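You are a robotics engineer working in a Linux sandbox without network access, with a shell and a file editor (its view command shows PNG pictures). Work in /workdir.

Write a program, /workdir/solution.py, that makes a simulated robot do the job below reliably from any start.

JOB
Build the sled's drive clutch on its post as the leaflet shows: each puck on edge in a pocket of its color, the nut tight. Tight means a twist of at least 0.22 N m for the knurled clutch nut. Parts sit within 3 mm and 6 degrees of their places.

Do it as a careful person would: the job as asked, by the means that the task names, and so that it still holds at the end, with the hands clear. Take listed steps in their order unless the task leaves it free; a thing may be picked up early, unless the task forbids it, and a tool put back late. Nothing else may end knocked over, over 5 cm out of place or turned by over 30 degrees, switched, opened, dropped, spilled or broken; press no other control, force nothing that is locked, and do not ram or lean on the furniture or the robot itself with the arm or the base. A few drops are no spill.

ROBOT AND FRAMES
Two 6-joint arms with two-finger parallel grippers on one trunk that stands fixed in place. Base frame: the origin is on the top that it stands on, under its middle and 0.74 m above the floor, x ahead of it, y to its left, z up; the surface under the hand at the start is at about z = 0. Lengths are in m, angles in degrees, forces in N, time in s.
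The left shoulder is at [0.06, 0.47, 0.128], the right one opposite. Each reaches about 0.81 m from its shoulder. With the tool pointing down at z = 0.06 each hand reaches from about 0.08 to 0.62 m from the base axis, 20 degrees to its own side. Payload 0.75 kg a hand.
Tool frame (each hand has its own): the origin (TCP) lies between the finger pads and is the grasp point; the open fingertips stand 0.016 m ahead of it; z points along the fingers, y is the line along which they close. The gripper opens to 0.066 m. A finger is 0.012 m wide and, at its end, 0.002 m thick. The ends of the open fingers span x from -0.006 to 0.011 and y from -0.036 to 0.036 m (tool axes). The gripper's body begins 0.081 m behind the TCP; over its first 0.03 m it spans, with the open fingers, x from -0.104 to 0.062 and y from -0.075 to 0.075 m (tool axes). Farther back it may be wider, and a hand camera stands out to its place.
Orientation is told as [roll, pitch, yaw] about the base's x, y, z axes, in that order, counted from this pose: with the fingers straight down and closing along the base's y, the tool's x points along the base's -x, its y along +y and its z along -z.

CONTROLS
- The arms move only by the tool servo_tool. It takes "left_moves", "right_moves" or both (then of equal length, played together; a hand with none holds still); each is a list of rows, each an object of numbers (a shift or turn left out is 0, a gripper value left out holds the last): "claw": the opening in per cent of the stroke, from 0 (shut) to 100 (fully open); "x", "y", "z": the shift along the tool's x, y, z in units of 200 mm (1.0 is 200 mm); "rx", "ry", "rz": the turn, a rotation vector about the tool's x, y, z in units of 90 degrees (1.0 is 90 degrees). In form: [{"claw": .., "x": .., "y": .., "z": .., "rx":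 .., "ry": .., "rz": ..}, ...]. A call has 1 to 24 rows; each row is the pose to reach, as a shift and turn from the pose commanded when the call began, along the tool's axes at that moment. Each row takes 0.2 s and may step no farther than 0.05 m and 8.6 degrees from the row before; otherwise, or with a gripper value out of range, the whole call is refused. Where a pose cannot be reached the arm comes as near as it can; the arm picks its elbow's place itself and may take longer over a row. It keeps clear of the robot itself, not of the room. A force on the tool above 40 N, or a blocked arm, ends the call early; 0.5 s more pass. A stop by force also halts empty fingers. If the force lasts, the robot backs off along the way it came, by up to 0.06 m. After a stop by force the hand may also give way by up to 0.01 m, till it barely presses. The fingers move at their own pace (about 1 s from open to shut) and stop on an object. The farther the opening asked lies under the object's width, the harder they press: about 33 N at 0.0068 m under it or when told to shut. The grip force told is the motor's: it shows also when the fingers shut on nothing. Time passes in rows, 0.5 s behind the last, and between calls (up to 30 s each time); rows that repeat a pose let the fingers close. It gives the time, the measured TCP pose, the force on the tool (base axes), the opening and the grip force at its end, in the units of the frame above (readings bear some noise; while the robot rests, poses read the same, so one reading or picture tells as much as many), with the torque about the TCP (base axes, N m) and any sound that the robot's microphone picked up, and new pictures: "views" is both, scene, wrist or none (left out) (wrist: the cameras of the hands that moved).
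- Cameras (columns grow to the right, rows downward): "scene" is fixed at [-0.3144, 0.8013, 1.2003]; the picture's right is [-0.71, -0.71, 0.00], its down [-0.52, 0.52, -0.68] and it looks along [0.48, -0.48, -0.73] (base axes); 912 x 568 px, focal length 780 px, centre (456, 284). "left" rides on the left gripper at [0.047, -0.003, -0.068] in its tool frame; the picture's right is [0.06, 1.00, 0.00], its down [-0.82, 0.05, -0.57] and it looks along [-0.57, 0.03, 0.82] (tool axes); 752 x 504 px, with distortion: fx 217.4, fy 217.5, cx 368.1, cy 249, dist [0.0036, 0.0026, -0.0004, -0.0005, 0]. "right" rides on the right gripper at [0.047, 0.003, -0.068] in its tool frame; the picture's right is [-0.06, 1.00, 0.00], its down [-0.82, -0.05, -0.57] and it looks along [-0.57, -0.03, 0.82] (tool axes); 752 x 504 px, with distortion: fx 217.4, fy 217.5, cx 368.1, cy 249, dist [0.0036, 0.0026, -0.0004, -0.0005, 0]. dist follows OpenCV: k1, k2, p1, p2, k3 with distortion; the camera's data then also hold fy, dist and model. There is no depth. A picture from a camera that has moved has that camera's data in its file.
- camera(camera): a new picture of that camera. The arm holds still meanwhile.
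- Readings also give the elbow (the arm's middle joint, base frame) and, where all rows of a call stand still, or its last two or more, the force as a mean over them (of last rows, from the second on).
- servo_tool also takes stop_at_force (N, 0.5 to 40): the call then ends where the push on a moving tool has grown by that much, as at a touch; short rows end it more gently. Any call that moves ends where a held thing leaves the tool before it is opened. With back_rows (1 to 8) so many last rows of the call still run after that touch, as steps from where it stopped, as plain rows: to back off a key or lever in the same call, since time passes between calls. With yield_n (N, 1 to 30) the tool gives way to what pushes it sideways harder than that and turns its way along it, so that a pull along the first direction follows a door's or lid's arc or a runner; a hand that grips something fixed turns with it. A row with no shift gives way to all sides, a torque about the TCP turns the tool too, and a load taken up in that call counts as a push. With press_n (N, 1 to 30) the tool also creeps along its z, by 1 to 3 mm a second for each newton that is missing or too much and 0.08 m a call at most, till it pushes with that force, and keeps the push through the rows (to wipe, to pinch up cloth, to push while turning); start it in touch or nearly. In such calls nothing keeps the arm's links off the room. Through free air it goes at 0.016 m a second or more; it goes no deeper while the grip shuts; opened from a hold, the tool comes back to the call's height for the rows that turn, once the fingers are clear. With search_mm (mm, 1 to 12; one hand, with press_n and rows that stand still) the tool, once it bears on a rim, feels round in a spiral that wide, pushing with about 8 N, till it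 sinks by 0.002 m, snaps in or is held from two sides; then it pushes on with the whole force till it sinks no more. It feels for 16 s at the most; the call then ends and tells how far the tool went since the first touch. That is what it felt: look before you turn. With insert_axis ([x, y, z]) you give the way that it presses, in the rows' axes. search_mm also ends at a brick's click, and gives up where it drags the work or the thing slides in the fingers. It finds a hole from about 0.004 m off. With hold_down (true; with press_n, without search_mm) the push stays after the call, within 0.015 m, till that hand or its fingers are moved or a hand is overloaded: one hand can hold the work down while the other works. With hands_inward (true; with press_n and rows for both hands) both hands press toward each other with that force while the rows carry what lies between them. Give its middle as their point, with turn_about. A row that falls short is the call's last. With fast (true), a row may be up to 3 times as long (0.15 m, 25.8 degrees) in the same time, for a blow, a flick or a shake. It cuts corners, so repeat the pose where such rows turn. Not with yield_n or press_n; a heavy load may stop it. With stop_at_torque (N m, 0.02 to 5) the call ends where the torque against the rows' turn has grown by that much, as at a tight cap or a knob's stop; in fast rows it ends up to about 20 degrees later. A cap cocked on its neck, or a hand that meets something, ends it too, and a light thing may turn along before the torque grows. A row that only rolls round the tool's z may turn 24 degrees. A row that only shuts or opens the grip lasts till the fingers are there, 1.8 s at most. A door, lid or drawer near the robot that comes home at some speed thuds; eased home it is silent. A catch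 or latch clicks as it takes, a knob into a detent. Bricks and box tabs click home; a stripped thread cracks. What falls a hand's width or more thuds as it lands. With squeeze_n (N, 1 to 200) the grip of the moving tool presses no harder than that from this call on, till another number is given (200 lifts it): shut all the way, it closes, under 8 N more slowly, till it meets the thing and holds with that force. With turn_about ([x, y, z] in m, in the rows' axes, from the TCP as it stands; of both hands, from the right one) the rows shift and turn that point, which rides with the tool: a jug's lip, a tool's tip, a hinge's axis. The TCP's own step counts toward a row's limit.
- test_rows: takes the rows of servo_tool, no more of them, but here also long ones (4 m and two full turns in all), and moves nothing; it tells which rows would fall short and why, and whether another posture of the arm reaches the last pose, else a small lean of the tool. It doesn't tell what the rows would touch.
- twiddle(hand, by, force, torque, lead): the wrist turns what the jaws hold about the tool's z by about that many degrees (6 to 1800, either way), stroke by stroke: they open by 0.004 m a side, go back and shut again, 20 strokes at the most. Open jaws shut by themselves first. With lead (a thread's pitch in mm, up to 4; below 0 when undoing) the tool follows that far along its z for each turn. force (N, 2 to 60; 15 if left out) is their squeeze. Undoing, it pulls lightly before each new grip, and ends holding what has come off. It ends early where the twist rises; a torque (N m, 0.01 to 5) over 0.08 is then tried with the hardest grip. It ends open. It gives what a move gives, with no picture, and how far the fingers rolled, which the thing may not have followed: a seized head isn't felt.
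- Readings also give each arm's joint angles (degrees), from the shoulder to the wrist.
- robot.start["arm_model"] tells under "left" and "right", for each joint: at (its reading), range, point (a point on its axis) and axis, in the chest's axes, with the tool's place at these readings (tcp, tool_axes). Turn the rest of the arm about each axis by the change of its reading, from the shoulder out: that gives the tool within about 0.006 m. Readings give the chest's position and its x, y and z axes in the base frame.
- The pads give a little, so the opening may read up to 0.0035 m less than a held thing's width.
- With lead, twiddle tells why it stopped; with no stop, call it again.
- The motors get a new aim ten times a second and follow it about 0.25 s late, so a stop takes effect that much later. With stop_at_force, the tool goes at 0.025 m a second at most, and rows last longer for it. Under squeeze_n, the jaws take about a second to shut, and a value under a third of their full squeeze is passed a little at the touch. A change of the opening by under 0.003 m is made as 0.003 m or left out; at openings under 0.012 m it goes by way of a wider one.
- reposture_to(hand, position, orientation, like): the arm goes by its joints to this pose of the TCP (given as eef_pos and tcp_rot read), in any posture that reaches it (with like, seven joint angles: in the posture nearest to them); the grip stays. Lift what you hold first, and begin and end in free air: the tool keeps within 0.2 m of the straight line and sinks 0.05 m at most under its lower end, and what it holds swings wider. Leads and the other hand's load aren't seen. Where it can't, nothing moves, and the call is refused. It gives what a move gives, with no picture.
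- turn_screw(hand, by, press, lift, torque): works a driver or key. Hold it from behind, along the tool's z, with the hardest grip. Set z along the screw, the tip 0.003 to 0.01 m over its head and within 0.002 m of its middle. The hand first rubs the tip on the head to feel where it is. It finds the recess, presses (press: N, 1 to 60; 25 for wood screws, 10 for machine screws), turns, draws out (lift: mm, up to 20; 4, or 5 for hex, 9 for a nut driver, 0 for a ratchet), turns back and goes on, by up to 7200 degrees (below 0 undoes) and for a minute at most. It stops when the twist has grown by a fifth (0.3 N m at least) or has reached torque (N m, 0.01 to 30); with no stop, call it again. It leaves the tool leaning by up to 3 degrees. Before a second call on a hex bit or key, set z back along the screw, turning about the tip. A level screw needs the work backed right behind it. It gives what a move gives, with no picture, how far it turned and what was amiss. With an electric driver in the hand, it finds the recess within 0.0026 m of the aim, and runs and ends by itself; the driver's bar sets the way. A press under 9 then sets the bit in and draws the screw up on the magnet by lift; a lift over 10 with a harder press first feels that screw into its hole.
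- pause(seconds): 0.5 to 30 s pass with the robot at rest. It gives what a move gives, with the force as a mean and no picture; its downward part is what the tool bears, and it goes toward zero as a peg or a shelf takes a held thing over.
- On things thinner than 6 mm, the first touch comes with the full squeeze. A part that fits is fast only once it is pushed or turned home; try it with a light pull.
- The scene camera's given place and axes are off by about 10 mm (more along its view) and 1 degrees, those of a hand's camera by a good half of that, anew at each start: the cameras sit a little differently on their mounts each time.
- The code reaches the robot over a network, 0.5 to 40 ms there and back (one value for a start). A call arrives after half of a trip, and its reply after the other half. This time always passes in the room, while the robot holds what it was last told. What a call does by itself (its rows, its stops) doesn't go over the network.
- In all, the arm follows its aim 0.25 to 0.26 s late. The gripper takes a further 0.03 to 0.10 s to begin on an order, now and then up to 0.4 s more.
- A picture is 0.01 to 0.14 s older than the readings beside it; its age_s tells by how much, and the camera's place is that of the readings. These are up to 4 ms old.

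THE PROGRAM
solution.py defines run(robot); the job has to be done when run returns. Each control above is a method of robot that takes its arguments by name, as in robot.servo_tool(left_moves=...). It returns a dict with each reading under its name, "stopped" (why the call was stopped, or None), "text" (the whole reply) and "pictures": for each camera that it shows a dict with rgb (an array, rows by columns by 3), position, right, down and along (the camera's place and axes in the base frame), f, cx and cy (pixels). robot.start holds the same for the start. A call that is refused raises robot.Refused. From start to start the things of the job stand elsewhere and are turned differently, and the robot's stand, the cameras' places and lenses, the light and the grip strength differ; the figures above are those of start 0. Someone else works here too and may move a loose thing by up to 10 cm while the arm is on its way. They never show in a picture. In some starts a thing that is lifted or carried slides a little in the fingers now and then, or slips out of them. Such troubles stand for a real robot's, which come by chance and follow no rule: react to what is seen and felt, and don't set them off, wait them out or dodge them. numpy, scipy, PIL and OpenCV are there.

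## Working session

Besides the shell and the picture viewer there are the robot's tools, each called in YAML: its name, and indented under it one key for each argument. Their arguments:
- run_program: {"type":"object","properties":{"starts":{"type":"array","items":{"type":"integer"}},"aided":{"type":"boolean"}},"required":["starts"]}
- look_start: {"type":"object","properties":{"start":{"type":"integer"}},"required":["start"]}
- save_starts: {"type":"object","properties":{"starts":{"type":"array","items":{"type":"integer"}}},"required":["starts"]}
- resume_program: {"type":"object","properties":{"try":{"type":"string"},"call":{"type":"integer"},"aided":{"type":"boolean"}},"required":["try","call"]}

Start 0 reads:
time: 0.0
left_eef_pos: [0.2837, 0.0633, 0.3064]
left_tcp_rot: [0.7, 0.3, -0.1]
left_contact_force: [1.0, -1.2, 0.5]
left_wrist_torque: [0.04, 0.03, -0.03]
left_opening: 0.0659
left_grasp_force: 0.0
left_joint angles: [61.2, 32.4, 0.0, 26.1, 0.0, 122.3, 61.1]
left_elbow: [0.162, 0.285, 0.349]
right_eef_pos: [0.266, -0.1157, 0.307]
right_tcp_rot: [-0.6, 0.3, 0.0]
right_contact_force: [0.1, 0.0, 0.6]
right_wrist_torque: [-0.01, -0.01, 0.01]
right_opening: 0.0659
right_grasp_force: 0.0
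right_joint angles: [59.8, 13.9, 0.0, 56.3, 0.0, 110.5, 59.8]
right_elbow: [0.125, -0.3581, 0.4051]
chest position: [0.0001, 0.0, 0.128]
chest axes: [[1.0, 0.0, 0.0], [0.0, 1.0, 0.0], [0.0, 0.0, 1.0]]
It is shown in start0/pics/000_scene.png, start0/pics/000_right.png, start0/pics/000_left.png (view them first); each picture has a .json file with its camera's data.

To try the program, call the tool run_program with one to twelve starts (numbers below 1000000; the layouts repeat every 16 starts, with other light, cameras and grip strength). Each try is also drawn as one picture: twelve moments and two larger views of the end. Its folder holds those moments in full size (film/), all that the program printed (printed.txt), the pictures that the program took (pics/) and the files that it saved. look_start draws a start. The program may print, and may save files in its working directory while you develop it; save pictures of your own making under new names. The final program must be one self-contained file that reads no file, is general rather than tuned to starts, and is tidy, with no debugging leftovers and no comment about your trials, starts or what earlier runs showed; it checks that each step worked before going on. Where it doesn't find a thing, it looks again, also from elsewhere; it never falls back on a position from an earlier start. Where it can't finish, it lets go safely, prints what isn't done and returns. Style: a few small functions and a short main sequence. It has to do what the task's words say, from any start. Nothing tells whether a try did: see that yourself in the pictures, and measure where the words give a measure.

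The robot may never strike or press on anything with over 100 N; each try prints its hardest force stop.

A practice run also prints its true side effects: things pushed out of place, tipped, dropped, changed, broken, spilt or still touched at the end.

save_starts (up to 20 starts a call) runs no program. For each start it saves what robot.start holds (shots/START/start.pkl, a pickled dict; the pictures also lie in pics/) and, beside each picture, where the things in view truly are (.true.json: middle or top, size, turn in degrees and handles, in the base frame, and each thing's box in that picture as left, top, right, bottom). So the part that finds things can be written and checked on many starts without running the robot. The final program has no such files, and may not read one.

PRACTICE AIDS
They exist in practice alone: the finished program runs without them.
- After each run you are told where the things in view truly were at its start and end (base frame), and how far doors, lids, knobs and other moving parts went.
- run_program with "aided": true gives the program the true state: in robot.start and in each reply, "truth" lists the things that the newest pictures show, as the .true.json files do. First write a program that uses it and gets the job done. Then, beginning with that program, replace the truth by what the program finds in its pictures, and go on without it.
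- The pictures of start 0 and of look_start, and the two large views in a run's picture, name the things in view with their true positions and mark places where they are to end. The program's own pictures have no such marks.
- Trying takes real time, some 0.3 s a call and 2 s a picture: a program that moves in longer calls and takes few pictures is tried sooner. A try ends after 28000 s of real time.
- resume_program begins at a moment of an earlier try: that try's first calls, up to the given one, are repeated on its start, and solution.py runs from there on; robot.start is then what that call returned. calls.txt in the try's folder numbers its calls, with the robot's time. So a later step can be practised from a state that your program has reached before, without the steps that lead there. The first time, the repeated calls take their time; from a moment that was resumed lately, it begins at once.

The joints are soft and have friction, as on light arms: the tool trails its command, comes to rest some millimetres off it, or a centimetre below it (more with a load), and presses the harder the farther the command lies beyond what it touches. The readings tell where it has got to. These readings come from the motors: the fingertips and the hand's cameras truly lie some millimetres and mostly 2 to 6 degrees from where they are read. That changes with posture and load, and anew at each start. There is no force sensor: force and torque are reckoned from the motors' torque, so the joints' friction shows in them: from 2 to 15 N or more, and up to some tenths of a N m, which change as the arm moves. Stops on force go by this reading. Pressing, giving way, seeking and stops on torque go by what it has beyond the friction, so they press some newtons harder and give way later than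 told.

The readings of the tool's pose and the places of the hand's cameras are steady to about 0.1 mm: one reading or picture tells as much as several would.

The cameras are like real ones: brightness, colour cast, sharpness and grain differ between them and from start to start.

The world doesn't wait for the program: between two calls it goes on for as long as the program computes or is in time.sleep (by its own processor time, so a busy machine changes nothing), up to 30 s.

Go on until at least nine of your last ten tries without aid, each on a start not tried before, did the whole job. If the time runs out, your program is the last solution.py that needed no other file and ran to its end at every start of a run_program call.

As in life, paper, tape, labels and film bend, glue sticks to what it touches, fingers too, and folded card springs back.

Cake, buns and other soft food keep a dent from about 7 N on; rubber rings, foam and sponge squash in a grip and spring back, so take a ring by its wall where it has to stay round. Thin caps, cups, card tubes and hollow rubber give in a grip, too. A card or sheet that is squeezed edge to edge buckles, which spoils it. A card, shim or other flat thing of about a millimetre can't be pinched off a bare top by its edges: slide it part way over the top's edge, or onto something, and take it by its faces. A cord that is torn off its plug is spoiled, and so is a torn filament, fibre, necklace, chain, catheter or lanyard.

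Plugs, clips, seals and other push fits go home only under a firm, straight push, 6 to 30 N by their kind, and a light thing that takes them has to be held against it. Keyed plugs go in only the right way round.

```bash
cd /workdir; ls -laR . | head -60; cat start0/pics/*.json; nproc; free -g; python3 -V; pip list 2>/dev/null
```

```text
.:
total 16
drwxr-xr-x  4 agent agent 4096 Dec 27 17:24 .
drwxr-xr-x 22 root  root  4096 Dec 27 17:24 ..
drwxr-xr-x  2 agent agent 4096 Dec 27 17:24 pics
drwxr-xr-x  3 agent agent 4096 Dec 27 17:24 start0

./pics:
total 8
drwxr-xr-x 2 agent agent 4096 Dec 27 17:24 .
drwxr-xr-x 4 agent agent 4096 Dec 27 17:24 ..

./start0:
total 12
drwxr-xr-x 3 agent agent 4096 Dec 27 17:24 .
drwxr-xr-x 4 agent agent 4096 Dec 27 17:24 ..
drwxr-xr-x 2 agent agent 4096 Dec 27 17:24 pics

./start0/pics:
total 1896
drwxr-xr-x 2 agent agent   4096 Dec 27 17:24 .
drwxr-xr-x 3 agent agent   4096 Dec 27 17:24 ..
-rw-r--r-- 1 agent agent    275 Jan  1  1970 000_left.json
-rw-r--r-- 1 agent agent 582406 Jan  1  1970 000_left.png
-rw-r--r-- 1 agent agent    280 Jan  1  1970 000_right.json
-rw-r--r-- 1 agent agent 493686 Jan  1  1970 000_right.png
-rw-r--r-- 1 agent agent    200 Jan  1  1970 000_scene.json
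-rw-r--r-- 1 agent agent 839003 Jan  1  1970 000_scene.png
{"position": [0.2369, 0.0593, 0.3744], "right": [-0.0579, 0.9982, 0.0142], "down": [0.8206, 0.0394, 0.57], "along": [0.5685, 0.0446, -0.8214], "f": 217.4, "cx": 368.1, "cy": 249.0, "fy": 217.5, "dist": [0.0036, 0.0026, -0.0004, -0.0005, 0], "model": "radial", "age_s": 0.045}{"position": [0.2199, -0.1124, 0.3754], "right": [0.0609, 0.9981, -0.0083], "down": [0.8203, -0.0452, 0.5702], "along": [0.5687, -0.0414, -0.8215], "f": 217.4, "cx": 368.1, "cy": 249.0, "fy": 217.5, "dist": [0.0036, 0.0026, -0.0004, -0.0005, 0], "model": "radial", "age_s": 0.043}{"position": [-0.3144, 0.8013, 1.2003], "right": [-0.7071, -0.7072, 0.0], "down": [-0.5194, 0.5193, -0.6786], "along": [0.4799, -0.4798, -0.7345], "f": 780.3, "cx": 456.0, "cy": 284.0, "age_s": 0.018}2
               total        used        free      shared  buff/cache   available
Mem:               3           0           3           0           0           3
Swap:              0           0           0
Python 3.13.15
```

View /workdir/start0/pics/000_scene.png

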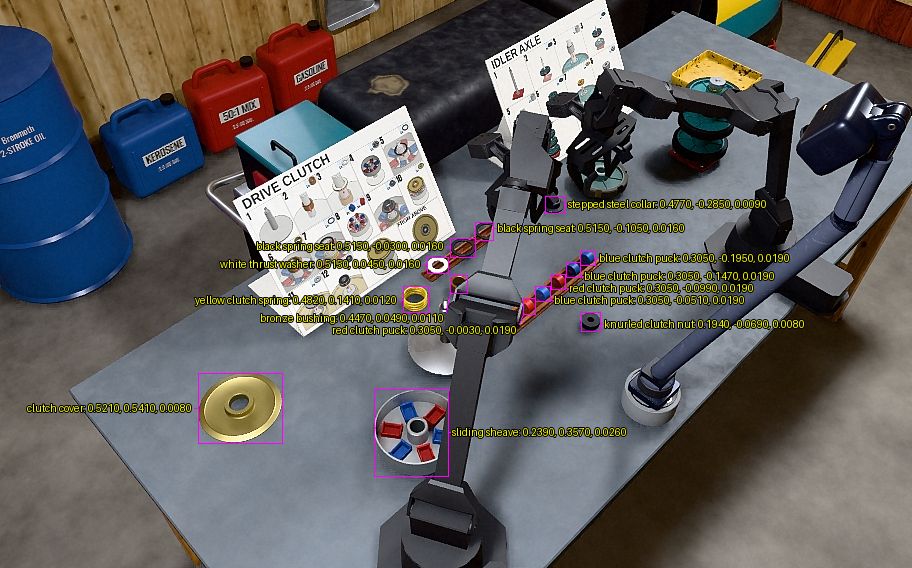

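View /workdir/start0/pics/000_left.png

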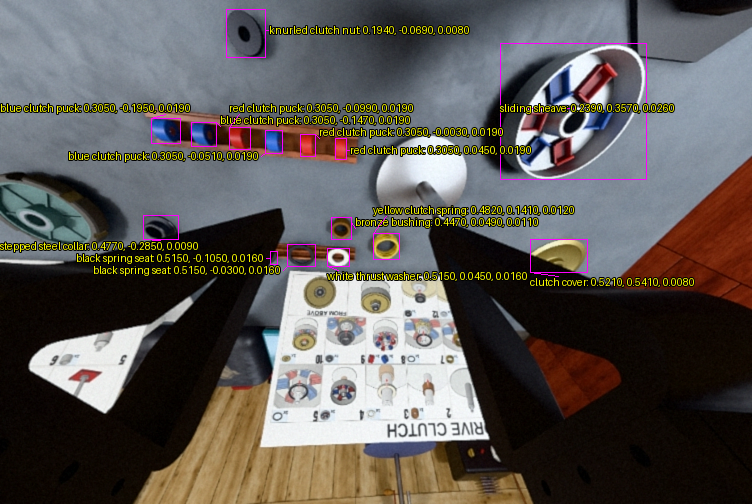

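View /workdir/start0/pics/000_right.png

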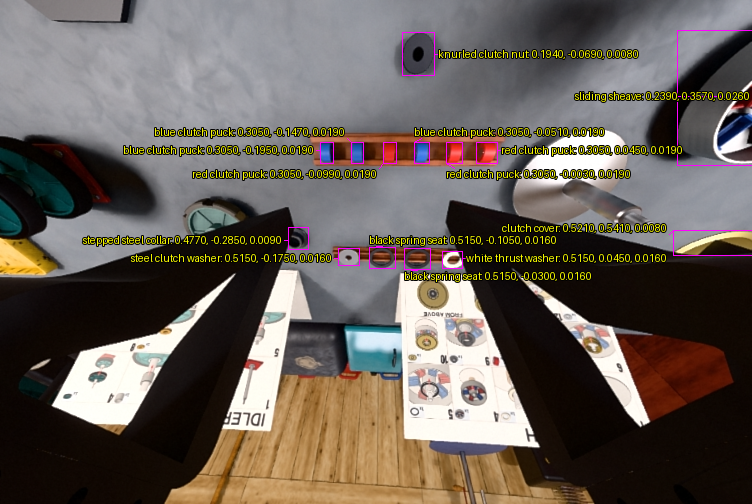

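save_starts:
  starts: [0,1,2,3,4,5,6,7,8,9,10,11,12,13,14,15]

```text
shots/0: start.pkl, pics/000_scene.true.json, pics/000_right.true.json, pics/000_left.true.json
shots/1: start.pkl, pics/000_scene.true.json, pics/000_right.true.json, pics/000_left.true.json
shots/2: start.pkl, pics/000_scene.true.json, pics/000_right.true.json, pics/000_left.true.json
shots/3: start.pkl, pics/000_scene.true.json, pics/000_right.true.json, pics/000_left.true.json
shots/4: start.pkl, pics/000_scene.true.json, pics/000_right.true.json, pics/000_left.true.json
shots/5: start.pkl, pics/000_scene.true.json, pics/000_right.true.json, pics/000_left.true.json
shots/6: start.pkl, pics/000_scene.true.json, pics/000_right.true.json, pics/000_left.true.json
shots/7: start.pkl, pics/000_scene.true.json, pics/000_right.true.json, pics/000_left.true.json
shots/8: start.pkl, pics/000_scene.true.json, pics/000_right.true.json, pics/000_left.true.json
shots/9: start.pkl, pics/000_scene.true.json, pics/000_right.true.json, pics/000_left.true.json
shots/10: start.pkl, pics/000_scene.true.json, pics/000_right.true.json, pics/000_left.true.json
shots/11: start.pkl, pics/000_scene.true.json, pics/000_right.true.json, pics/000_left.true.json
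shots/12: start.pkl, pics/000_scene.true.json, pics/000_right.true.json, pics/000_left.true.json
shots/13: start.pkl, pics/000_scene.true.json, pics/000_right.true.json, pics/000_left.true.json
shots/14: start.pkl, pics/000_scene.true.json, pics/000_right.true.json, pics/000_left.true.json
shots/15: start.pkl, pics/000_scene.true.json, pics/000_right.true.json, pics/000_left.true.json
```

look_start:
  start: 1

```text
time: 0.0
left_eef_pos: [0.397, 0.4706, 0.3049]
left_tcp_rot: [-0.1, 0.5, 0.0]
left_contact_force: [-0.3, -0.1, -0.5]
left_wrist_torque: [-0.04, -0.02, -0.02]
left_opening: 0.066
left_grasp_force: 0.0
left_joint angles: [-0.1, -2.2, 0.0, 77.8, 0.1, 104.9, -0.2]
left_elbow: [0.1078, 0.4698, 0.4301]
right_eef_pos: [0.2697, -0.2291, 0.309]
right_tcp_rot: [-0.3, 0.4, 0.2]
right_contact_force: [-0.3, 0.4, -0.4]
right_wrist_torque: [0.04, -0.05, 0.01]
right_opening: 0.066
right_grasp_force: 0.1
right_joint angles: [48.9, -5.5, 0.0, 80.8, 0.2, 105.2, 48.7]
right_elbow: [0.0801, -0.447, 0.4319]
chest position: [0.0, -0.0001, 0.1279]
chest axes: [[1.0, 0.0004, 0.0], [-0.0004, 1.0, 0.0], [0.0, 0.0, 1.0]]
pictures: runs/002_start1/pics/000_scene.png, runs/002_start1/pics/000_right.png, runs/002_start1/pics/000_left.png
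```

```bash
cd /workdir; ls -R shots/0 runs; for f in shots/0/pics/*.true.json; do echo $f; cat $f; echo; done; python3 -c "
import pickle
d=pickle.load(open('shots/0/start.pkl','rb'))
for k,v in d.items():
    if k!='pictures': print(k,repr(v))
for k,v in d['pictures'].items():
    print(k,{a:(b if a!='rgb' else b.shape) for a,b in v.items()})
"; python3 -c "
import cv2,scipy,numpy,PIL;print(cv2.__version__,scipy.__version__,numpy.__version__,PIL.__version__)"; python3 -c "import matplotlib"; python3 -c "import torch"; python3 -c "import sklearn"; which gcc g++ cc
```

```text
runs:
002_start1

runs/002_start1:
pics

runs/002_start1/pics:
000_left.json
000_left.png
000_right.json
000_right.png
000_scene.json
000_scene.png

shots/0:
pics
start.pkl

shots/0/pics:
000_left.json
000_left.png
000_left.true.json
000_right.json
000_right.png
000_right.true.json
000_scene.json
000_scene.png
000_scene.true.json
shots/0/pics/000_left.true.json
{"time_s": 0.0, "things": [{"name": "bronze bushing", "centre": [0.447, 0.049, 0.011], "size": [0.036, 0.036, 0.022], "yaw": -55.0, "tilt": 0, "foot_top_z": [0.0, 0.022], "box": [331, 217, 351, 239]}, {"name": "white thrust washer", "centre": [0.515, 0.045, 0.016], "size": [0.044, 0.044, 0.004], "yaw": -90.0, "tilt": 0, "foot_top_z": [0.014, 0.018], "box": [327, 248, 349, 266]}, {"name": "sliding sheave", "centre": [0.239, 0.357, 0.026], "size": [0.15, 0.15, 0.052], "yaw": 67.0, "tilt": 0, "foot_top_z": [0.0, 0.052], "box": [500, 43, 646, 179]}, {"name": "black spring seat", "centre": [0.515, -0.03, 0.016], "size": [0.054, 0.054, 0.004], "yaw": -90.0, "tilt": 0, "foot_top_z": [0.014, 0.018], "box": [287, 244, 315, 266]}, {"name": "black spring seat", "centre": [0.515, -0.105, 0.016], "size": [0.054, 0.054, 0.004], "yaw": -90.0, "tilt": 0,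 "foot_top_z": [0.014, 0.018], "box": [270, 251, 277, 264]}, {"name": "yellow clutch spring", "centre": [0.482, 0.141, 0.012], "size": [0.051, 0.051, 0.024], "yaw": -32.0, "tilt": 0, "foot_top_z": [0.0, 0.024], "box": [373, 233, 399, 259]}, {"name": "red clutch puck", "centre": [0.305, 0.045, 0.019], "size": [0.028, 0.028, 0.016], "yaw": -180.0, "tilt": 90, "foot_top_z": [0.005, 0.033], "box": [335, 138, 346, 159]}, {"name": "blue clutch puck", "centre": [0.305, -0.051, 0.019], "size": [0.028, 0.028, 0.016], "yaw": -180.0, "tilt": 90, "foot_top_z": [0.005, 0.033], "box": [265, 130, 282, 153]}, {"name": "red clutch puck", "centre": [0.305, -0.003, 0.019], "size": [0.028, 0.028, 0.016], "yaw": -180.0, "tilt": 90, "foot_top_z": [0.005, 0.033], "box": [300, 134, 315, 156]}, {"name": "blue clutch puck", "centre": [0.305, -0.147, 0.019], "size": [0.028, 0.028, 0.016], "yaw": -180.0, "tilt": 90, "foot_top_z": [0.005, 0.033], "box": [191, 122, 216, 146]}, {"name": "red clutch puck", "centre": [0.305, -0.099, 0.019], "size": [0.028, 0.028, 0.016], "yaw": -180.0, "tilt": 90, "foot_top_z": [0.005, 0.033], "box": [229, 127, 250, 149]}, {"name": "blue clutch puck", "centre": [0.305, -0.195, 0.019], "size": [0.028, 0.028, 0.016], "yaw": -180.0, "tilt": 90, "foot_top_z": [0.005, 0.033], "box": [151, 118, 180, 143]}, {"name": "stepped steel collar", "centre": [0.477, -0.285, 0.009], "size": [0.052, 0.052, 0.018], "yaw": 59.0, "tilt": 0, "foot_top_z": [0.0, 0.019], "box": [143, 215, 178, 239]}, {"name": "clutch cover", "centre": [0.521, 0.541, 0.008], "size": [0.15, 0.15, 0.016], "yaw": 95.0, "tilt": 0, "foot_top_z": [0.0, 0.016], "box": [530, 239, 587, 272]}, {"name": "steel clutch washer", "centre": [0.515, -0.175, 0.016], "size": [0.044, 0.044, 0.004], "yaw": -90.0, "tilt": 0, "foot_top_z":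 [0.014, 0.018]}, {"name": "knurled clutch nut", "centre": [0.194, -0.069, 0.008], "size": [0.038, 0.038, 0.016], "yaw": -102.0, "tilt": 0, "foot_top_z": [0.0, 0.016], "box": [226, 9, 265, 57]}]}
shots/0/pics/000_right.true.json
{"time_s": 0.0, "things": [{"name": "bronze bushing", "centre": [0.447, 0.049, 0.011], "size": [0.036, 0.036, 0.022], "yaw": -55.0, "tilt": 0, "foot_top_z": [0.0, 0.022]}, {"name": "white thrust washer", "centre": [0.515, 0.045, 0.016], "size": [0.044, 0.044, 0.004], "yaw": -90.0, "tilt": 0, "foot_top_z": [0.014, 0.018], "box": [442, 251, 462, 268]}, {"name": "sliding sheave", "centre": [0.239, 0.357, 0.026], "size": [0.15, 0.15, 0.052], "yaw": 67.0, "tilt": 0, "foot_top_z": [0.0, 0.052], "box": [677, 30, 769, 165]}, {"name": "black spring seat", "centre": [0.515, -0.03, 0.016], "size": [0.054, 0.054, 0.004], "yaw": -90.0, "tilt": 0, "foot_top_z": [0.014, 0.018], "box": [404, 248, 430, 269]}, {"name": "black spring seat", "centre": [0.515, -0.105, 0.016], "size": [0.054, 0.054, 0.004], "yaw": -90.0, "tilt": 0, "foot_top_z": [0.014, 0.018], "box": [369, 247, 395, 268]}, {"name": "yellow clutch spring", "centre": [0.482, 0.141, 0.012], "size": [0.051, 0.051, 0.024], "yaw": -32.0, "tilt": 0, "foot_top_z": [0.0, 0.024]}, {"name": "red clutch puck", "centre": [0.305, 0.045, 0.019], "size": [0.028, 0.028, 0.016], "yaw": -180.0, "tilt": 90, "foot_top_z": [0.005, 0.033], "box": [476, 142, 497, 163]}, {"name": "blue clutch puck", "centre": [0.305, -0.051, 0.019], "size": [0.028, 0.028, 0.016], "yaw": -180.0, "tilt": 90, "foot_top_z": [0.005, 0.033], "box": [414, 142, 429, 163]}, {"name": "red clutch puck", "centre": [0.305, -0.003, 0.019], "size": [0.028, 0.028, 0.016], "yaw": -180.0, "tilt": 90, "foot_top_z": [0.005, 0.033], "box": [446, 142, 462, 163]},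 {"name": "blue clutch puck", "centre": [0.305, -0.147, 0.019], "size": [0.028, 0.028, 0.016], "yaw": -180.0, "tilt": 90, "foot_top_z": [0.005, 0.033], "box": [351, 142, 363, 163]}, {"name": "red clutch puck", "centre": [0.305, -0.099, 0.019], "size": [0.028, 0.028, 0.016], "yaw": -180.0, "tilt": 90, "foot_top_z": [0.005, 0.033], "box": [383, 142, 396, 163]}, {"name": "blue clutch puck", "centre": [0.305, -0.195, 0.019], "size": [0.028, 0.028, 0.016], "yaw": -180.0, "tilt": 90, "foot_top_z": [0.005, 0.033], "box": [320, 142, 333, 163]}, {"name": "stepped steel collar", "centre": [0.477, -0.285, 0.009], "size": [0.052, 0.052, 0.018], "yaw": 59.0, "tilt": 0, "foot_top_z": [0.0, 0.019], "box": [288, 227, 308, 249]}, {"name": "clutch cover", "centre": [0.521, 0.541, 0.008], "size": [0.15, 0.15, 0.016], "yaw": 95.0, "tilt": 0, "foot_top_z": [0.0, 0.016], "box": [673, 230, 761, 255]}, {"name": "steel clutch washer", "centre": [0.515, -0.175, 0.016], "size": [0.044, 0.044, 0.004], "yaw": -90.0, "tilt": 0, "foot_top_z": [0.014, 0.018], "box": [338, 248, 359, 265]}, {"name": "knurled clutch nut", "centre": [0.194, -0.069, 0.008], "size": [0.038, 0.038, 0.016], "yaw": -102.0, "tilt": 0, "foot_top_z": [0.0, 0.016], "box": [402, 32, 434, 75]}]}
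shots/0/pics/000_scene.true.json
{"time_s": 0.0, "things": [{"name": "bronze bushing", "centre": [0.447, 0.049, 0.011], "size": [0.036, 0.036, 0.022], "yaw": -55.0, "tilt": 0, "foot_top_z": [0.0, 0.022], "box": [450, 275, 467, 293]}, {"name": "white thrust washer", "centre": [0.515, 0.045, 0.016], "size": [0.044, 0.044, 0.004], "yaw": -90.0, "tilt": 0, "foot_top_z": [0.014, 0.018], "box": [427, 257, 448, 273]}, {"name": "sliding sheave", "centre": [0.239, 0.357, 0.026], "size": [0.15, 0.15, 0.052], "yaw": 67.0, "tilt": 0, "foot_top_z": [0.0, 0.052], "box": [374, 389, 448, 476]}, {"name": "black spring seat", "centre": [0.515, -0.03, 0.016], "size": [0.054, 0.054, 0.004], "yaw": -90.0, "tilt": 0, "foot_top_z": [0.014, 0.018], "box": [450, 238, 475, 257]}, {"name": "black spring seat", "centre": [0.515, -0.105, 0.016], "size": [0.054, 0.054, 0.004], "yaw": -90.0, "tilt": 0, "foot_top_z": [0.014, 0.018], "box": [475, 222, 493, 240]}, {"name": "yellow clutch spring", "centre": [0.482, 0.141, 0.012], "size": [0.051, 0.051, 0.024], "yaw": -32.0, "tilt": 0, "foot_top_z": [0.0, 0.024], "box": [403, 286, 428, 312]}, {"name": "red clutch puck", "centre": [0.305, 0.045, 0.019], "size": [0.028, 0.028, 0.016], "yaw": -180.0, "tilt": 90, "foot_top_z": [0.005, 0.033]}, {"name": "blue clutch puck", "centre": [0.305, -0.051, 0.019], "size": [0.028, 0.028, 0.016], "yaw": -180.0, "tilt": 90, "foot_top_z": [0.005, 0.033], "box": [535, 286, 550, 301]}, {"name": "red clutch puck", "centre": [0.305, -0.003, 0.019], "size": [0.028, 0.028, 0.016], "yaw": -180.0, "tilt": 90, "foot_top_z": [0.005, 0.033], "box": [523, 298, 535, 314]}, {"name": "blue clutch puck", "centre": [0.305, -0.147, 0.019], "size": [0.028, 0.028, 0.016], "yaw": -180.0, "tilt": 90, "foot_top_z": [0.005, 0.033], "box": [566, 262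, 580, 277]}, {"name": "red clutch puck", "centre": [0.305, -0.099, 0.019], "size": [0.028, 0.028, 0.016], "yaw": -180.0, "tilt": 90, "foot_top_z": [0.005, 0.033], "box": [551, 274, 565, 289]}, {"name": "blue clutch puck", "centre": [0.305, -0.195, 0.019], "size": [0.028, 0.028, 0.016], "yaw": -180.0, "tilt": 90, "foot_top_z": [0.005, 0.033], "box": [580, 251, 595, 265]}, {"name": "stepped steel collar", "centre": [0.477, -0.285, 0.009], "size": [0.052, 0.052, 0.018], "yaw": 59.0, "tilt": 0, "foot_top_z": [0.0, 0.019], "box": [545, 196, 564, 213]}, {"name": "clutch cover", "centre": [0.521, 0.541, 0.008], "size": [0.15, 0.15, 0.016], "yaw": 95.0, "tilt": 0, "foot_top_z": [0.0, 0.016], "box": [198, 373, 282, 443]}, {"name": "steel clutch washer", "centre": [0.515, -0.175, 0.016], "size": [0.044, 0.044, 0.004], "yaw": -90.0, "tilt": 0, "foot_top_z": [0.014, 0.018]}, {"name": "knurled clutch nut", "centre": [0.194, -0.069, 0.008], "size": [0.038, 0.038, 0.016], "yaw": -102.0, "tilt": 0, "foot_top_z": [0.0, 0.016], "box": [581, 312, 600, 331]}]}
stopped None
text 'time: 0.0\nleft_eef_pos: [0.2837, 0.0633, 0.3064]\nleft_tcp_rot: [0.7, 0.3, -0.1]\nleft_contact_force: [1.0, -1.2, 0.5]\nleft_wrist_torque: [0.04, 0.03, -0.03]\nleft_opening: 0.0659\nleft_grasp_force: 0.0\nleft_joint angles: [61.2, 32.4, 0.0, 26.1, 0.0, 122.3, 61.1]\nleft_elbow: [0.162, 0.285, 0.349]\nright_eef_pos: [0.266, -0.1157, 0.307]\nright_tcp_rot: [-0.6, 0.3, 0.0]\nright_contact_force: [0.1, 0.0, 0.6]\nright_wrist_torque: [-0.01, -0.01, 0.01]\nright_opening: 0.0659\nright_grasp_force: 0.0\nright_joint angles: [59.8, 13.9, 0.0, 56.3, 0.0, 110.5, 59.8]\nright_elbow: [0.125, -0.3581, 0.4051]\nchest position: [0.0001, 0.0, 0.128]\nchest axes: [[1.0, 0.0, 0.0], [0.0, 1.0, 0.0], [0.0, 0.0, 1.0]]'
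time 0.0
left_eef_pos [0.2837, 0.0633, 0.3064]
left_tcp_rot [0.7, 0.3, -0.1]
left_contact_force [1.0, -1.2, 0.5]
left_wrist_torque [0.04, 0.03, -0.03]
left_opening 0.0659
left_grasp_force 0.0
left_joint angles [61.2, 32.4, 0.0, 26.1, 0.0, 122.3, 61.1]
left_elbow [0.162, 0.285, 0.349]
right_eef_pos [0.266, -0.1157, 0.307]
right_tcp_rot [-0.6, 0.3, 0.0]
right_contact_force [0.1, 0.0, 0.6]
right_wrist_torque [-0.01, -0.01, 0.01]
right_opening 0.0659
right_grasp_force 0.0
right_joint angles [59.8, 13.9, 0.0, 56.3, 0.0, 110.5, 59.8]
right_elbow [0.125, -0.3581, 0.4051]
chest position [0.0001, 0.0, 0.128]
chest axes [[1.0, 0.0, 0.0], [0.0, 1.0, 0.0], [0.0, 0.0, 1.0]]
arm_model {'left': {'at': [61.19, 32.41, 0.0, 26.09, 0.0, 122.29, 61.07], 'range': [[-175.0, 175.0], [-104.0, 70.0], [0.0, 0.0], [2.0, 178.0], [-175.0, 175.0], [-105.0, 126.0], [-175.0, 175.0]], 'point': [[0.06, 0.47, -0.048], [0.06, 0.47, 0.0], [0.06, 0.47, 0.0], [0.1617, 0.285, 0.2214], [0.2439, 0.1356, 0.3259], [0.285, 0.0609, 0.3781], [0.2843, 0.0622, 0.2734]], 'axis': [[0.0, 0.0, -1.0], [0.8763, 0.4818, 0.0], [0.0, 0.0, 0.0], [0.8763, 0.4818, 0.0], [-0.4108, 0.7471, -0.5225], [0.8763, 0.4818, 0.0], [0.0066, -0.012, 0.9999]], 'slides': [False, False, False, False, False, False, False], 'tcp': [0.2837, 0.0633, 0.1784], 'tool_axes': [[-1.0, 0.0014, 0.0059], [0.0014, 0.9999, 0.012], [-0.0058, 0.012, -0.9999]]}, 'right': {'at': [59.82, 13.91, 0.0, 56.26, 0.04, 110.5, 59.83], 'range': [[-175.0, 175.0], [-104.0, 70.0], [0.0, 0.0], [2.0, 178.0], [-175.0, 175.0], [-105.0, 126.0], [-175.0, 175.0]], 'point': [[0.06, -0.47, -0.048], [0.06, -0.47, 0.0], [0.06, -0.47, 0.0], [0.1253, -0.3577, 0.2769], [0.2199, -0.1951, 0.3448], [0.2672, -0.1137, 0.3787], [0.2665, -0.1148, 0.274]], 'axis': [[0.0, 0.0, 1.0], [-0.8645, 0.5027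, 0.0], [0.0, 0.0, 0.0], [-0.8645, 0.5027, 0.0], [0.4729, 0.8132, 0.3393], [-0.8646, 0.5025, 0.0007], [-0.0065, -0.0098, -0.9999]], 'slides': [False, False, False, False, False, False, False], 'tcp': [0.2659, -0.1157, 0.179], 'tool_axes': [[-1.0, 0.0006, 0.0057], [0.0006, 1.0, -0.0098], [-0.0057, -0.0098, -0.9999]]}}
scene {'position': array([-0.3144,  0.8013,  1.2003]), 'right': array([-0.7071, -0.7072,  0.    ]), 'down': array([-0.5194,  0.5193, -0.6786]), 'along': array([ 0.4799, -0.4798, -0.7345]), 'f': 780.3, 'cx': 456.0, 'cy': 284.0, 'age_s': 0.018, 'rgb': (568, 912, 3)}
right {'position': array([ 0.2199, -0.1124,  0.3754]), 'right': array([ 0.0609,  0.9981, -0.0083]), 'down': array([ 0.8203, -0.0452,  0.5702]), 'along': array([ 0.5687, -0.0414, -0.8215]), 'f': 217.4, 'cx': 368.1, 'cy': 249.0, 'fy': 217.5, 'dist': array([ 0.0036,  0.0026, -0.0004, -0.0005,  0.    ]), 'model': 'radial', 'age_s': 0.043, 'rgb': (504, 752, 3)}
left {'position': array([0.2369, 0.0593, 0.3744]), 'right': array([-0.0579,  0.9982,  0.0142]), 'down': array([0.8206, 0.0394, 0.57  ]), 'along': array([ 0.5685,  0.0446, -0.8214]), 'f': 217.4, 'cx': 368.1, 'cy': 249.0, 'fy': 217.5, 'dist': array([ 0.0036,  0.0026, -0.0004, -0.0005,  0.    ]), 'model': 'radial', 'age_s': 0.045, 'rgb': (504, 752, 3)}
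4.12.0 1.16.1 2.3.5 12.3.0Traceback (most recent call last):
  File "<string>", line 1, in <module>
    import matplotlib
ModuleNotFoundError: No module named 'matplotlib'
Traceback (most recent call last):
  File "<string>", line 1, in <module>
    import torch
ModuleNotFoundError: No module named 'torch'
Traceback (most recent call last):
  File "<string>", line 1, in <module>
    import sklearn
ModuleNotFoundError: No module named 'sklearn'
which: no gcc in (/usr/local/sbin:/usr/local/bin:/usr/sbin:/usr/bin:/sbin:/bin)
which: no g++ in (/usr/local/sbin:/usr/local/bin:/usr/sbin:/usr/bin:/sbin:/bin)
which: no cc in (/usr/local/sbin:/usr/local/bin:/usr/sbin:/usr/bin:/sbin:/bin)
```

View /workdir/runs/002_start1/pics/000_scene.png

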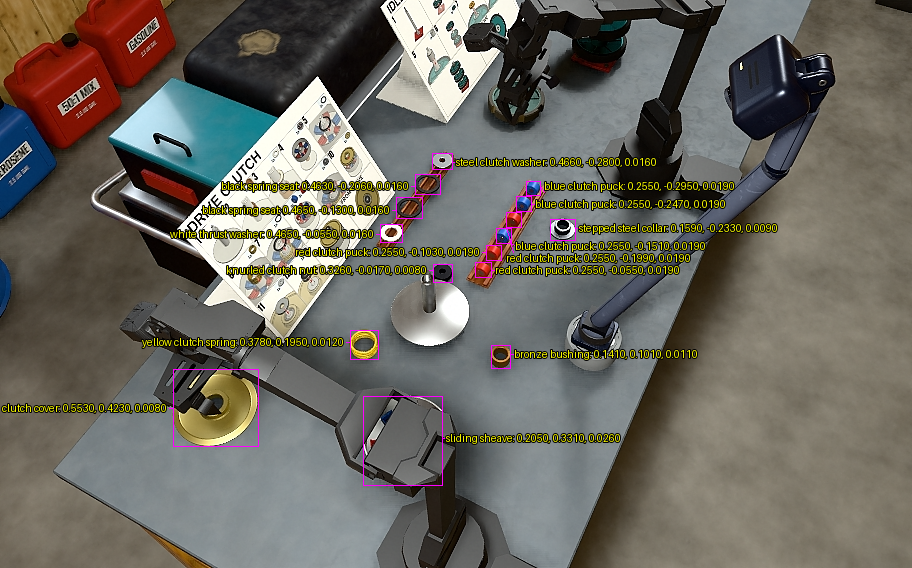

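```bash
cd /workdir; mkdir -p dev v; cat > dev/layouts.py <<'E'
import json,pickle,glob,cv2,numpy as np
for s in range(16):
    T={}
    seen=[]
    for c in ['scene','left','right']:
        for t in json.load(open(f'shots/{s}/pics/000_{c}.true.json'))['things']:
            k=(t['name'],tuple(t['centre']))
            if k not in seen: seen.append(k); T.setdefault(t['name'],[]).append((t['centre'],t['yaw']))
    d=pickle.load(open(f'shots/{s}/start.pkl','rb'))
    print('start',s,'L',d['left_eef_pos'],'R',d['right_eef_pos'],'scene',d['pictures']['scene']['position'],d['pictures']['scene']['f'])
    for k in sorted(T):
        print('   ',k,' '.join('(%.3f %.3f|%d)'%(c[0],c[1],y) for c,y in T[k]))
for g in range(4):
    ims=[cv2.imread(f'shots/{s}/pics/000_scene.png') for s in range(4*g,4*g+4)]
    cv2.imwrite(f'v/sc{g}.png',np.vstack([np.hstack(ims[:2]),np.hstack(ims[2:])]))
E
python3 dev/layouts.py
```

```text
start 0 L [0.2837, 0.0633, 0.3064] R [0.266, -0.1157, 0.307] scene [-0.3144  0.8013  1.2003] 780.3
    black spring seat (0.515 -0.030|-90) (0.515 -0.105|-90)
    blue clutch puck (0.305 -0.051|-180) (0.305 -0.147|-180) (0.305 -0.195|-180)
    bronze bushing (0.447 0.049|-55)
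    clutch cover (0.521 0.541|95)
    knurled clutch nut (0.194 -0.069|-102)
    red clutch puck (0.305 0.045|-180) (0.305 -0.003|-180) (0.305 -0.099|-180)
    sliding sheave (0.239 0.357|67)
    steel clutch washer (0.515 -0.175|-90)
    stepped steel collar (0.477 -0.285|59)
    white thrust washer (0.515 0.045|-90)
    yellow clutch spring (0.482 0.141|-32)
start 1 L [0.397, 0.4706, 0.3049] R [0.2697, -0.2291, 0.309] scene [-0.1293  0.7578  1.2791] 780.3
    black spring seat (0.465 -0.130|-90) (0.463 -0.206|-93)
    blue clutch puck (0.255 -0.151|-180) (0.255 -0.247|-180) (0.255 -0.295|-180)
    bronze bushing (0.141 0.101|-106)
    clutch cover (0.553 0.423|63)
    knurled clutch nut (0.326 -0.017|42)
    red clutch puck (0.255 -0.055|-180) (0.255 -0.103|-180) (0.255 -0.199|-180)
    sliding sheave (0.205 0.331|66)
    steel clutch washer (0.466 -0.280|-90)
    stepped steel collar (0.159 -0.233|9)
    white thrust washer (0.465 -0.055|-90)
    yellow clutch spring (0.378 0.195|58)
start 2 L [0.2625, 0.1244, 0.307] R [0.3107, -0.1705, 0.3078] scene [-0.1692 -0.3984  0.8838] 780.3
    black spring seat (0.465 -0.080|-90) (0.465 -0.155|-90)
    blue clutch puck (0.255 -0.101|-180) (0.255 -0.197|-180) (0.255 -0.245|-180)
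    bronze bushing (0.150 0.157|-39)
    clutch cover (0.532 0.518|83)
    knurled clutch nut (0.165 -0.070|-51)
    red clutch puck (0.255 -0.005|-180) (0.255 -0.053|-180) (0.255 -0.149|-180)
    sliding sheave (0.327 0.397|-27)
    steel clutch washer (0.464 -0.236|-92)
    stepped steel collar (0.381 -0.052|-8)
    white thrust washer (0.465 -0.005|-90)
    yellow clutch spring (0.173 0.045|29)
start 3 L [0.2814, 0.071, 0.3069] R [0.2989, -0.1906, 0.3079] scene [0.0924 0.1462 1.1669] 747.7
    black spring seat (0.515 -0.030|-90) (0.515 -0.105|-90)
    blue clutch puck (0.305 -0.051|-180) (0.305 -0.147|-180) (0.305 -0.195|-180)
    bronze bushing (0.242 0.234|4)
    clutch cover (0.602 0.528|118)
    knurled clutch nut (0.294 -0.286|61)
    red clutch puck (0.305 0.045|-180) (0.305 -0.003|-180) (0.305 -0.099|-180)
    sliding sheave (0.286 0.399|-128)
    steel clutch washer (0.515 -0.175|-90)
    stepped steel collar (0.456 -0.275|68)
    white thrust washer (0.515 0.045|-90)
    yellow clutch spring (0.477 0.192|85)
start 4 L [0.2623, 0.1236, 0.3078] R [0.2704, -0.1061, 0.3079] scene [-0.2949 -0.4936  0.6977] 742.9
    black spring seat (0.462 -0.077|-88) (0.460 -0.147|-89)
    blue clutch puck (0.255 -0.101|-180) (0.255 -0.197|-180) (0.255 -0.245|-180)
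    bronze bushing (0.219 0.249|-119)
    clutch cover (0.565 0.482|68)
    knurled clutch nut (0.147 -0.278|64)
    red clutch puck (0.255 -0.005|-180) (0.255 -0.053|-180) (0.255 -0.149|-180)
    sliding sheave (0.337 0.415|-9)
    steel clutch washer (0.465 -0.225|-90)
    stepped steel collar (0.121 0.074|-50)
    white thrust washer (0.465 -0.005|-90)
    yellow clutch spring (0.414 0.232|-19)
start 5 L [0.3085, 0.1752, 0.3082] R [0.2846, -0.0583, 0.3068] scene [-0.3433  1.1256  0.9325] 780.3
    black spring seat (0.465 0.020|-90) (0.462 -0.058|-91)
    blue clutch puck (0.255 -0.001|-180) (0.255 -0.097|-180) (0.255 -0.145|-180)
    bronze bushing (0.155 0.193|-44)
    clutch cover (0.560 0.556|-96)
    knurled clutch nut (0.263 -0.219|129)
    red clutch puck (0.255 0.095|-180) (0.255 0.047|-180) (0.255 -0.049|-180)
    sliding sheave (0.358 0.525|-68)
    steel clutch washer (0.465 -0.125|-90)
    stepped steel collar (0.152 0.098|-87)
    white thrust washer (0.465 0.095|-90)
    yellow clutch spring (0.439 0.226|127)
start 6 L [0.3076, 0.177, 0.3079] R [0.2698, -0.1054, 0.3072] scene [-0.0735  0.2468  1.1226] 780.3
    black spring seat (0.416 -0.023|-97) (0.415 -0.105|-90)
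    blue clutch puck (0.205 -0.051|-180) (0.205 -0.147|-180) (0.205 -0.195|-180)
    bronze bushing (0.332 0.082|-25)
    clutch cover (0.465 0.565|36)
    knurled clutch nut (0.282 -0.235|-51)
    red clutch puck (0.205 0.045|-180) (0.205 -0.003|-180) (0.205 -0.099|-180)
    sliding sheave (0.236 0.598|-6)
    steel clutch washer (0.415 -0.175|-90)
    stepped steel collar (0.371 0.222|70)
    white thrust washer (0.415 0.045|-90)
    yellow clutch spring (0.280 0.330|-175)
start 7 L [0.2636, 0.1216, 0.3079] R [0.2768, -0.0877, 0.3073] scene [0.0173 0.9937 0.679 ] 564.9
    black spring seat (0.465 0.020|-90) (0.468 -0.056|-86)
    blue clutch puck (0.255 -0.001|-180) (0.255 -0.097|-180) (0.255 -0.145|-180)
    bronze bushing (0.318 0.037|-83)
    clutch cover (0.451 0.571|-84)
    knurled clutch nut (0.330 -0.038|-118)
    red clutch puck (0.255 0.095|-180) (0.255 0.047|-180) (0.255 -0.049|-180)
    sliding sheave (0.243 0.555|-27)
    steel clutch washer (0.465 -0.125|-90)
    stepped steel collar (0.264 -0.236|175)
    white thrust washer (0.465 0.095|-90)
    yellow clutch spring (0.236 0.400|-103)
start 8 L [0.2553, 0.1389, 0.3308] R [0.2784, -0.0836, 0.3072] scene [-0.7223 -0.8167  1.1559] 780.3
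    black spring seat (0.515 -0.030|-90) (0.515 -0.105|-90)
    blue clutch puck (0.305 -0.051|-180) (0.305 -0.147|-180) (0.305 -0.195|-180)
    bronze bushing (0.201 0.129|5)
    clutch cover (0.536 0.567|97)
    knurled clutch nut (0.137 0.070|-105)
    red clutch puck (0.305 0.045|-180) (0.305 -0.003|-180) (0.305 -0.099|-180)
    sliding sheave (0.356 0.458|4)
    steel clutch washer (0.515 -0.175|-90)
    stepped steel collar (0.420 0.037|-2)
    white thrust washer (0.514 0.055|-86)
    yellow clutch spring (0.240 0.247|-73)
start 9 L [0.3006, 0.4699, 0.3403] R [0.3067, -0.3731, 0.3433] scene [-0.2689 -0.5705  0.7273] 685.0
    black spring seat (0.416 -0.123|-89) (0.415 -0.205|-90)
    blue clutch puck (0.205 -0.151|-180) (0.205 -0.247|-180) (0.205 -0.295|-180)
    bronze bushing (0.151 0.024|161)
    clutch cover (0.346 0.467|169)
    knurled clutch nut (0.276 -0.361|104)
    red clutch puck (0.205 -0.055|-180) (0.205 -0.103|-180) (0.205 -0.199|-180)
    sliding sheave (0.096 0.246|-4)
    steel clutch washer (0.415 -0.275|-90)
    stepped steel collar (0.505 -0.194|-74)
    white thrust washer (0.415 -0.055|-90)
    yellow clutch spring (0.143 0.113|101)
start 10 L [0.3073, 0.2848, 0.3081] R [0.3007, -0.47, 0.3262] scene [-0.3262 -0.7382  1.2089] 780.3
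    black spring seat (0.465 -0.030|-90) (0.465 -0.105|-90)
    blue clutch puck (0.255 -0.051|-180) (0.255 -0.147|-180) (0.255 -0.195|-180)
    bronze bushing (0.198 0.333|-23)
    clutch cover (0.535 0.545|-180)
    knurled clutch nut (0.439 0.327|165)
    red clutch puck (0.255 0.045|-180) (0.255 -0.003|-180) (0.255 -0.099|-180)
    sliding sheave (0.305 0.494|-166)
    steel clutch washer (0.465 -0.175|-90)
    stepped steel collar (0.164 0.236|-19)
    white thrust washer (0.465 0.045|-90)
    yellow clutch spring (0.267 0.343|-87)
start 11 L [0.2812, 0.0733, 0.3062] R [0.2862, -0.2079, 0.3083] scene [-0.3158 -0.3182  0.9053] 780.3
    black spring seat (0.419 -0.071|-87) (0.415 -0.155|-90)
    blue clutch puck (0.205 -0.101|-180) (0.205 -0.197|-180) (0.205 -0.245|-180)
    bronze bushing (0.314 0.055|85)
    clutch cover (0.373 0.503|116)
    knurled clutch nut (0.317 -0.250|126)
    red clutch puck (0.205 -0.005|-180) (0.205 -0.053|-180) (0.205 -0.149|-180)
    sliding sheave (0.198 0.291|1)
    steel clutch washer (0.415 -0.225|-90)
    stepped steel collar (0.132 0.052|-121)
    white thrust washer (0.415 -0.005|-90)
    yellow clutch spring (0.392 0.163|-136)
start 12 L [0.2843, 0.0624, 0.3065] R [0.3016, -0.1856, 0.3081] scene [-0.1283  0.7243  1.3666] 780.3
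    black spring seat (0.515 -0.130|-90) (0.515 -0.205|-90)
    blue clutch puck (0.305 -0.151|-180) (0.305 -0.247|-180) (0.305 -0.295|-180)
    bronze bushing (0.398 0.180|49)
    clutch cover (0.584 0.466|-146)
    knurled clutch nut (0.445 -0.035|-87)
    red clutch puck (0.305 -0.055|-180) (0.305 -0.103|-180) (0.305 -0.199|-180)
    sliding sheave (0.243 0.301|-69)
    steel clutch washer (0.515 -0.275|-90)
    stepped steel collar (0.678 -0.330|-5)
    white thrust washer (0.515 -0.055|-90)
    yellow clutch spring (0.500 0.143|-11)
start 13 L [0.3967, 0.4709, 0.3055] R [0.323, -0.3595, 0.3094] scene [-0.2407  0.8321  1.1576] 780.3
    black spring seat (0.465 -0.180|-90) (0.465 -0.255|-90)
    blue clutch puck (0.255 -0.201|-180) (0.255 -0.297|-180) (0.255 -0.345|-180)
    bronze bushing (0.126 0.075|-78)
    clutch cover (0.434 0.327|-15)
    knurled clutch nut (0.383 -0.219|-126)
    red clutch puck (0.255 -0.105|-180) (0.255 -0.153|-180) (0.255 -0.249|-180)
    sliding sheave (0.133 0.273|66)
    steel clutch washer (0.465 -0.325|-90)
    stepped steel collar (0.326 -0.418|-18)
    white thrust washer (0.464 -0.104|-92)
    yellow clutch spring (0.404 -0.018|116)
start 14 L [0.2753, 0.2233, 0.3436] R [0.3005, -0.47, 0.3264] scene [-0.2757 -0.5179  0.835 ] 780.3
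    black spring seat (0.510 -0.028|-93) (0.515 -0.105|-90)
    blue clutch puck (0.305 -0.051|-180) (0.305 -0.147|-180) (0.305 -0.195|-180)
    bronze bushing (0.201 0.181|-133)
    clutch cover (0.532 0.471|-176)
    knurled clutch nut (0.276 0.111|-95)
    red clutch puck (0.305 0.045|-180) (0.305 -0.003|-180) (0.305 -0.099|-180)
    sliding sheave (0.290 0.498|34)
    steel clutch washer (0.515 -0.175|-90)
    stepped steel collar (0.487 0.284|116)
    white thrust washer (0.514 0.053|-88)
    yellow clutch spring (0.370 0.287|-159)
start 15 L [0.3083, 0.1753, 0.3087] R [0.2739, -0.0961, 0.3076] scene [-0.1292  0.7895  1.2598] 780.3
    black spring seat (0.515 -0.030|-90) (0.515 -0.105|-90)
    blue clutch puck (0.305 -0.051|-180) (0.305 -0.147|-180) (0.305 -0.195|-180)
    bronze bushing (0.402 0.093|-67)
    clutch cover (0.595 0.542|-148)
    knurled clutch nut (0.223 -0.013|-136)
    red clutch puck (0.305 0.045|-180) (0.305 -0.003|-180) (0.305 -0.099|-180)
    sliding sheave (0.256 0.430|-85)
    steel clutch washer (0.515 -0.175|-90)
    stepped steel collar (0.391 -0.005|54)
    white thrust washer (0.515 0.045|-90)
    yellow clutch spring (0.511 0.160|26)
```

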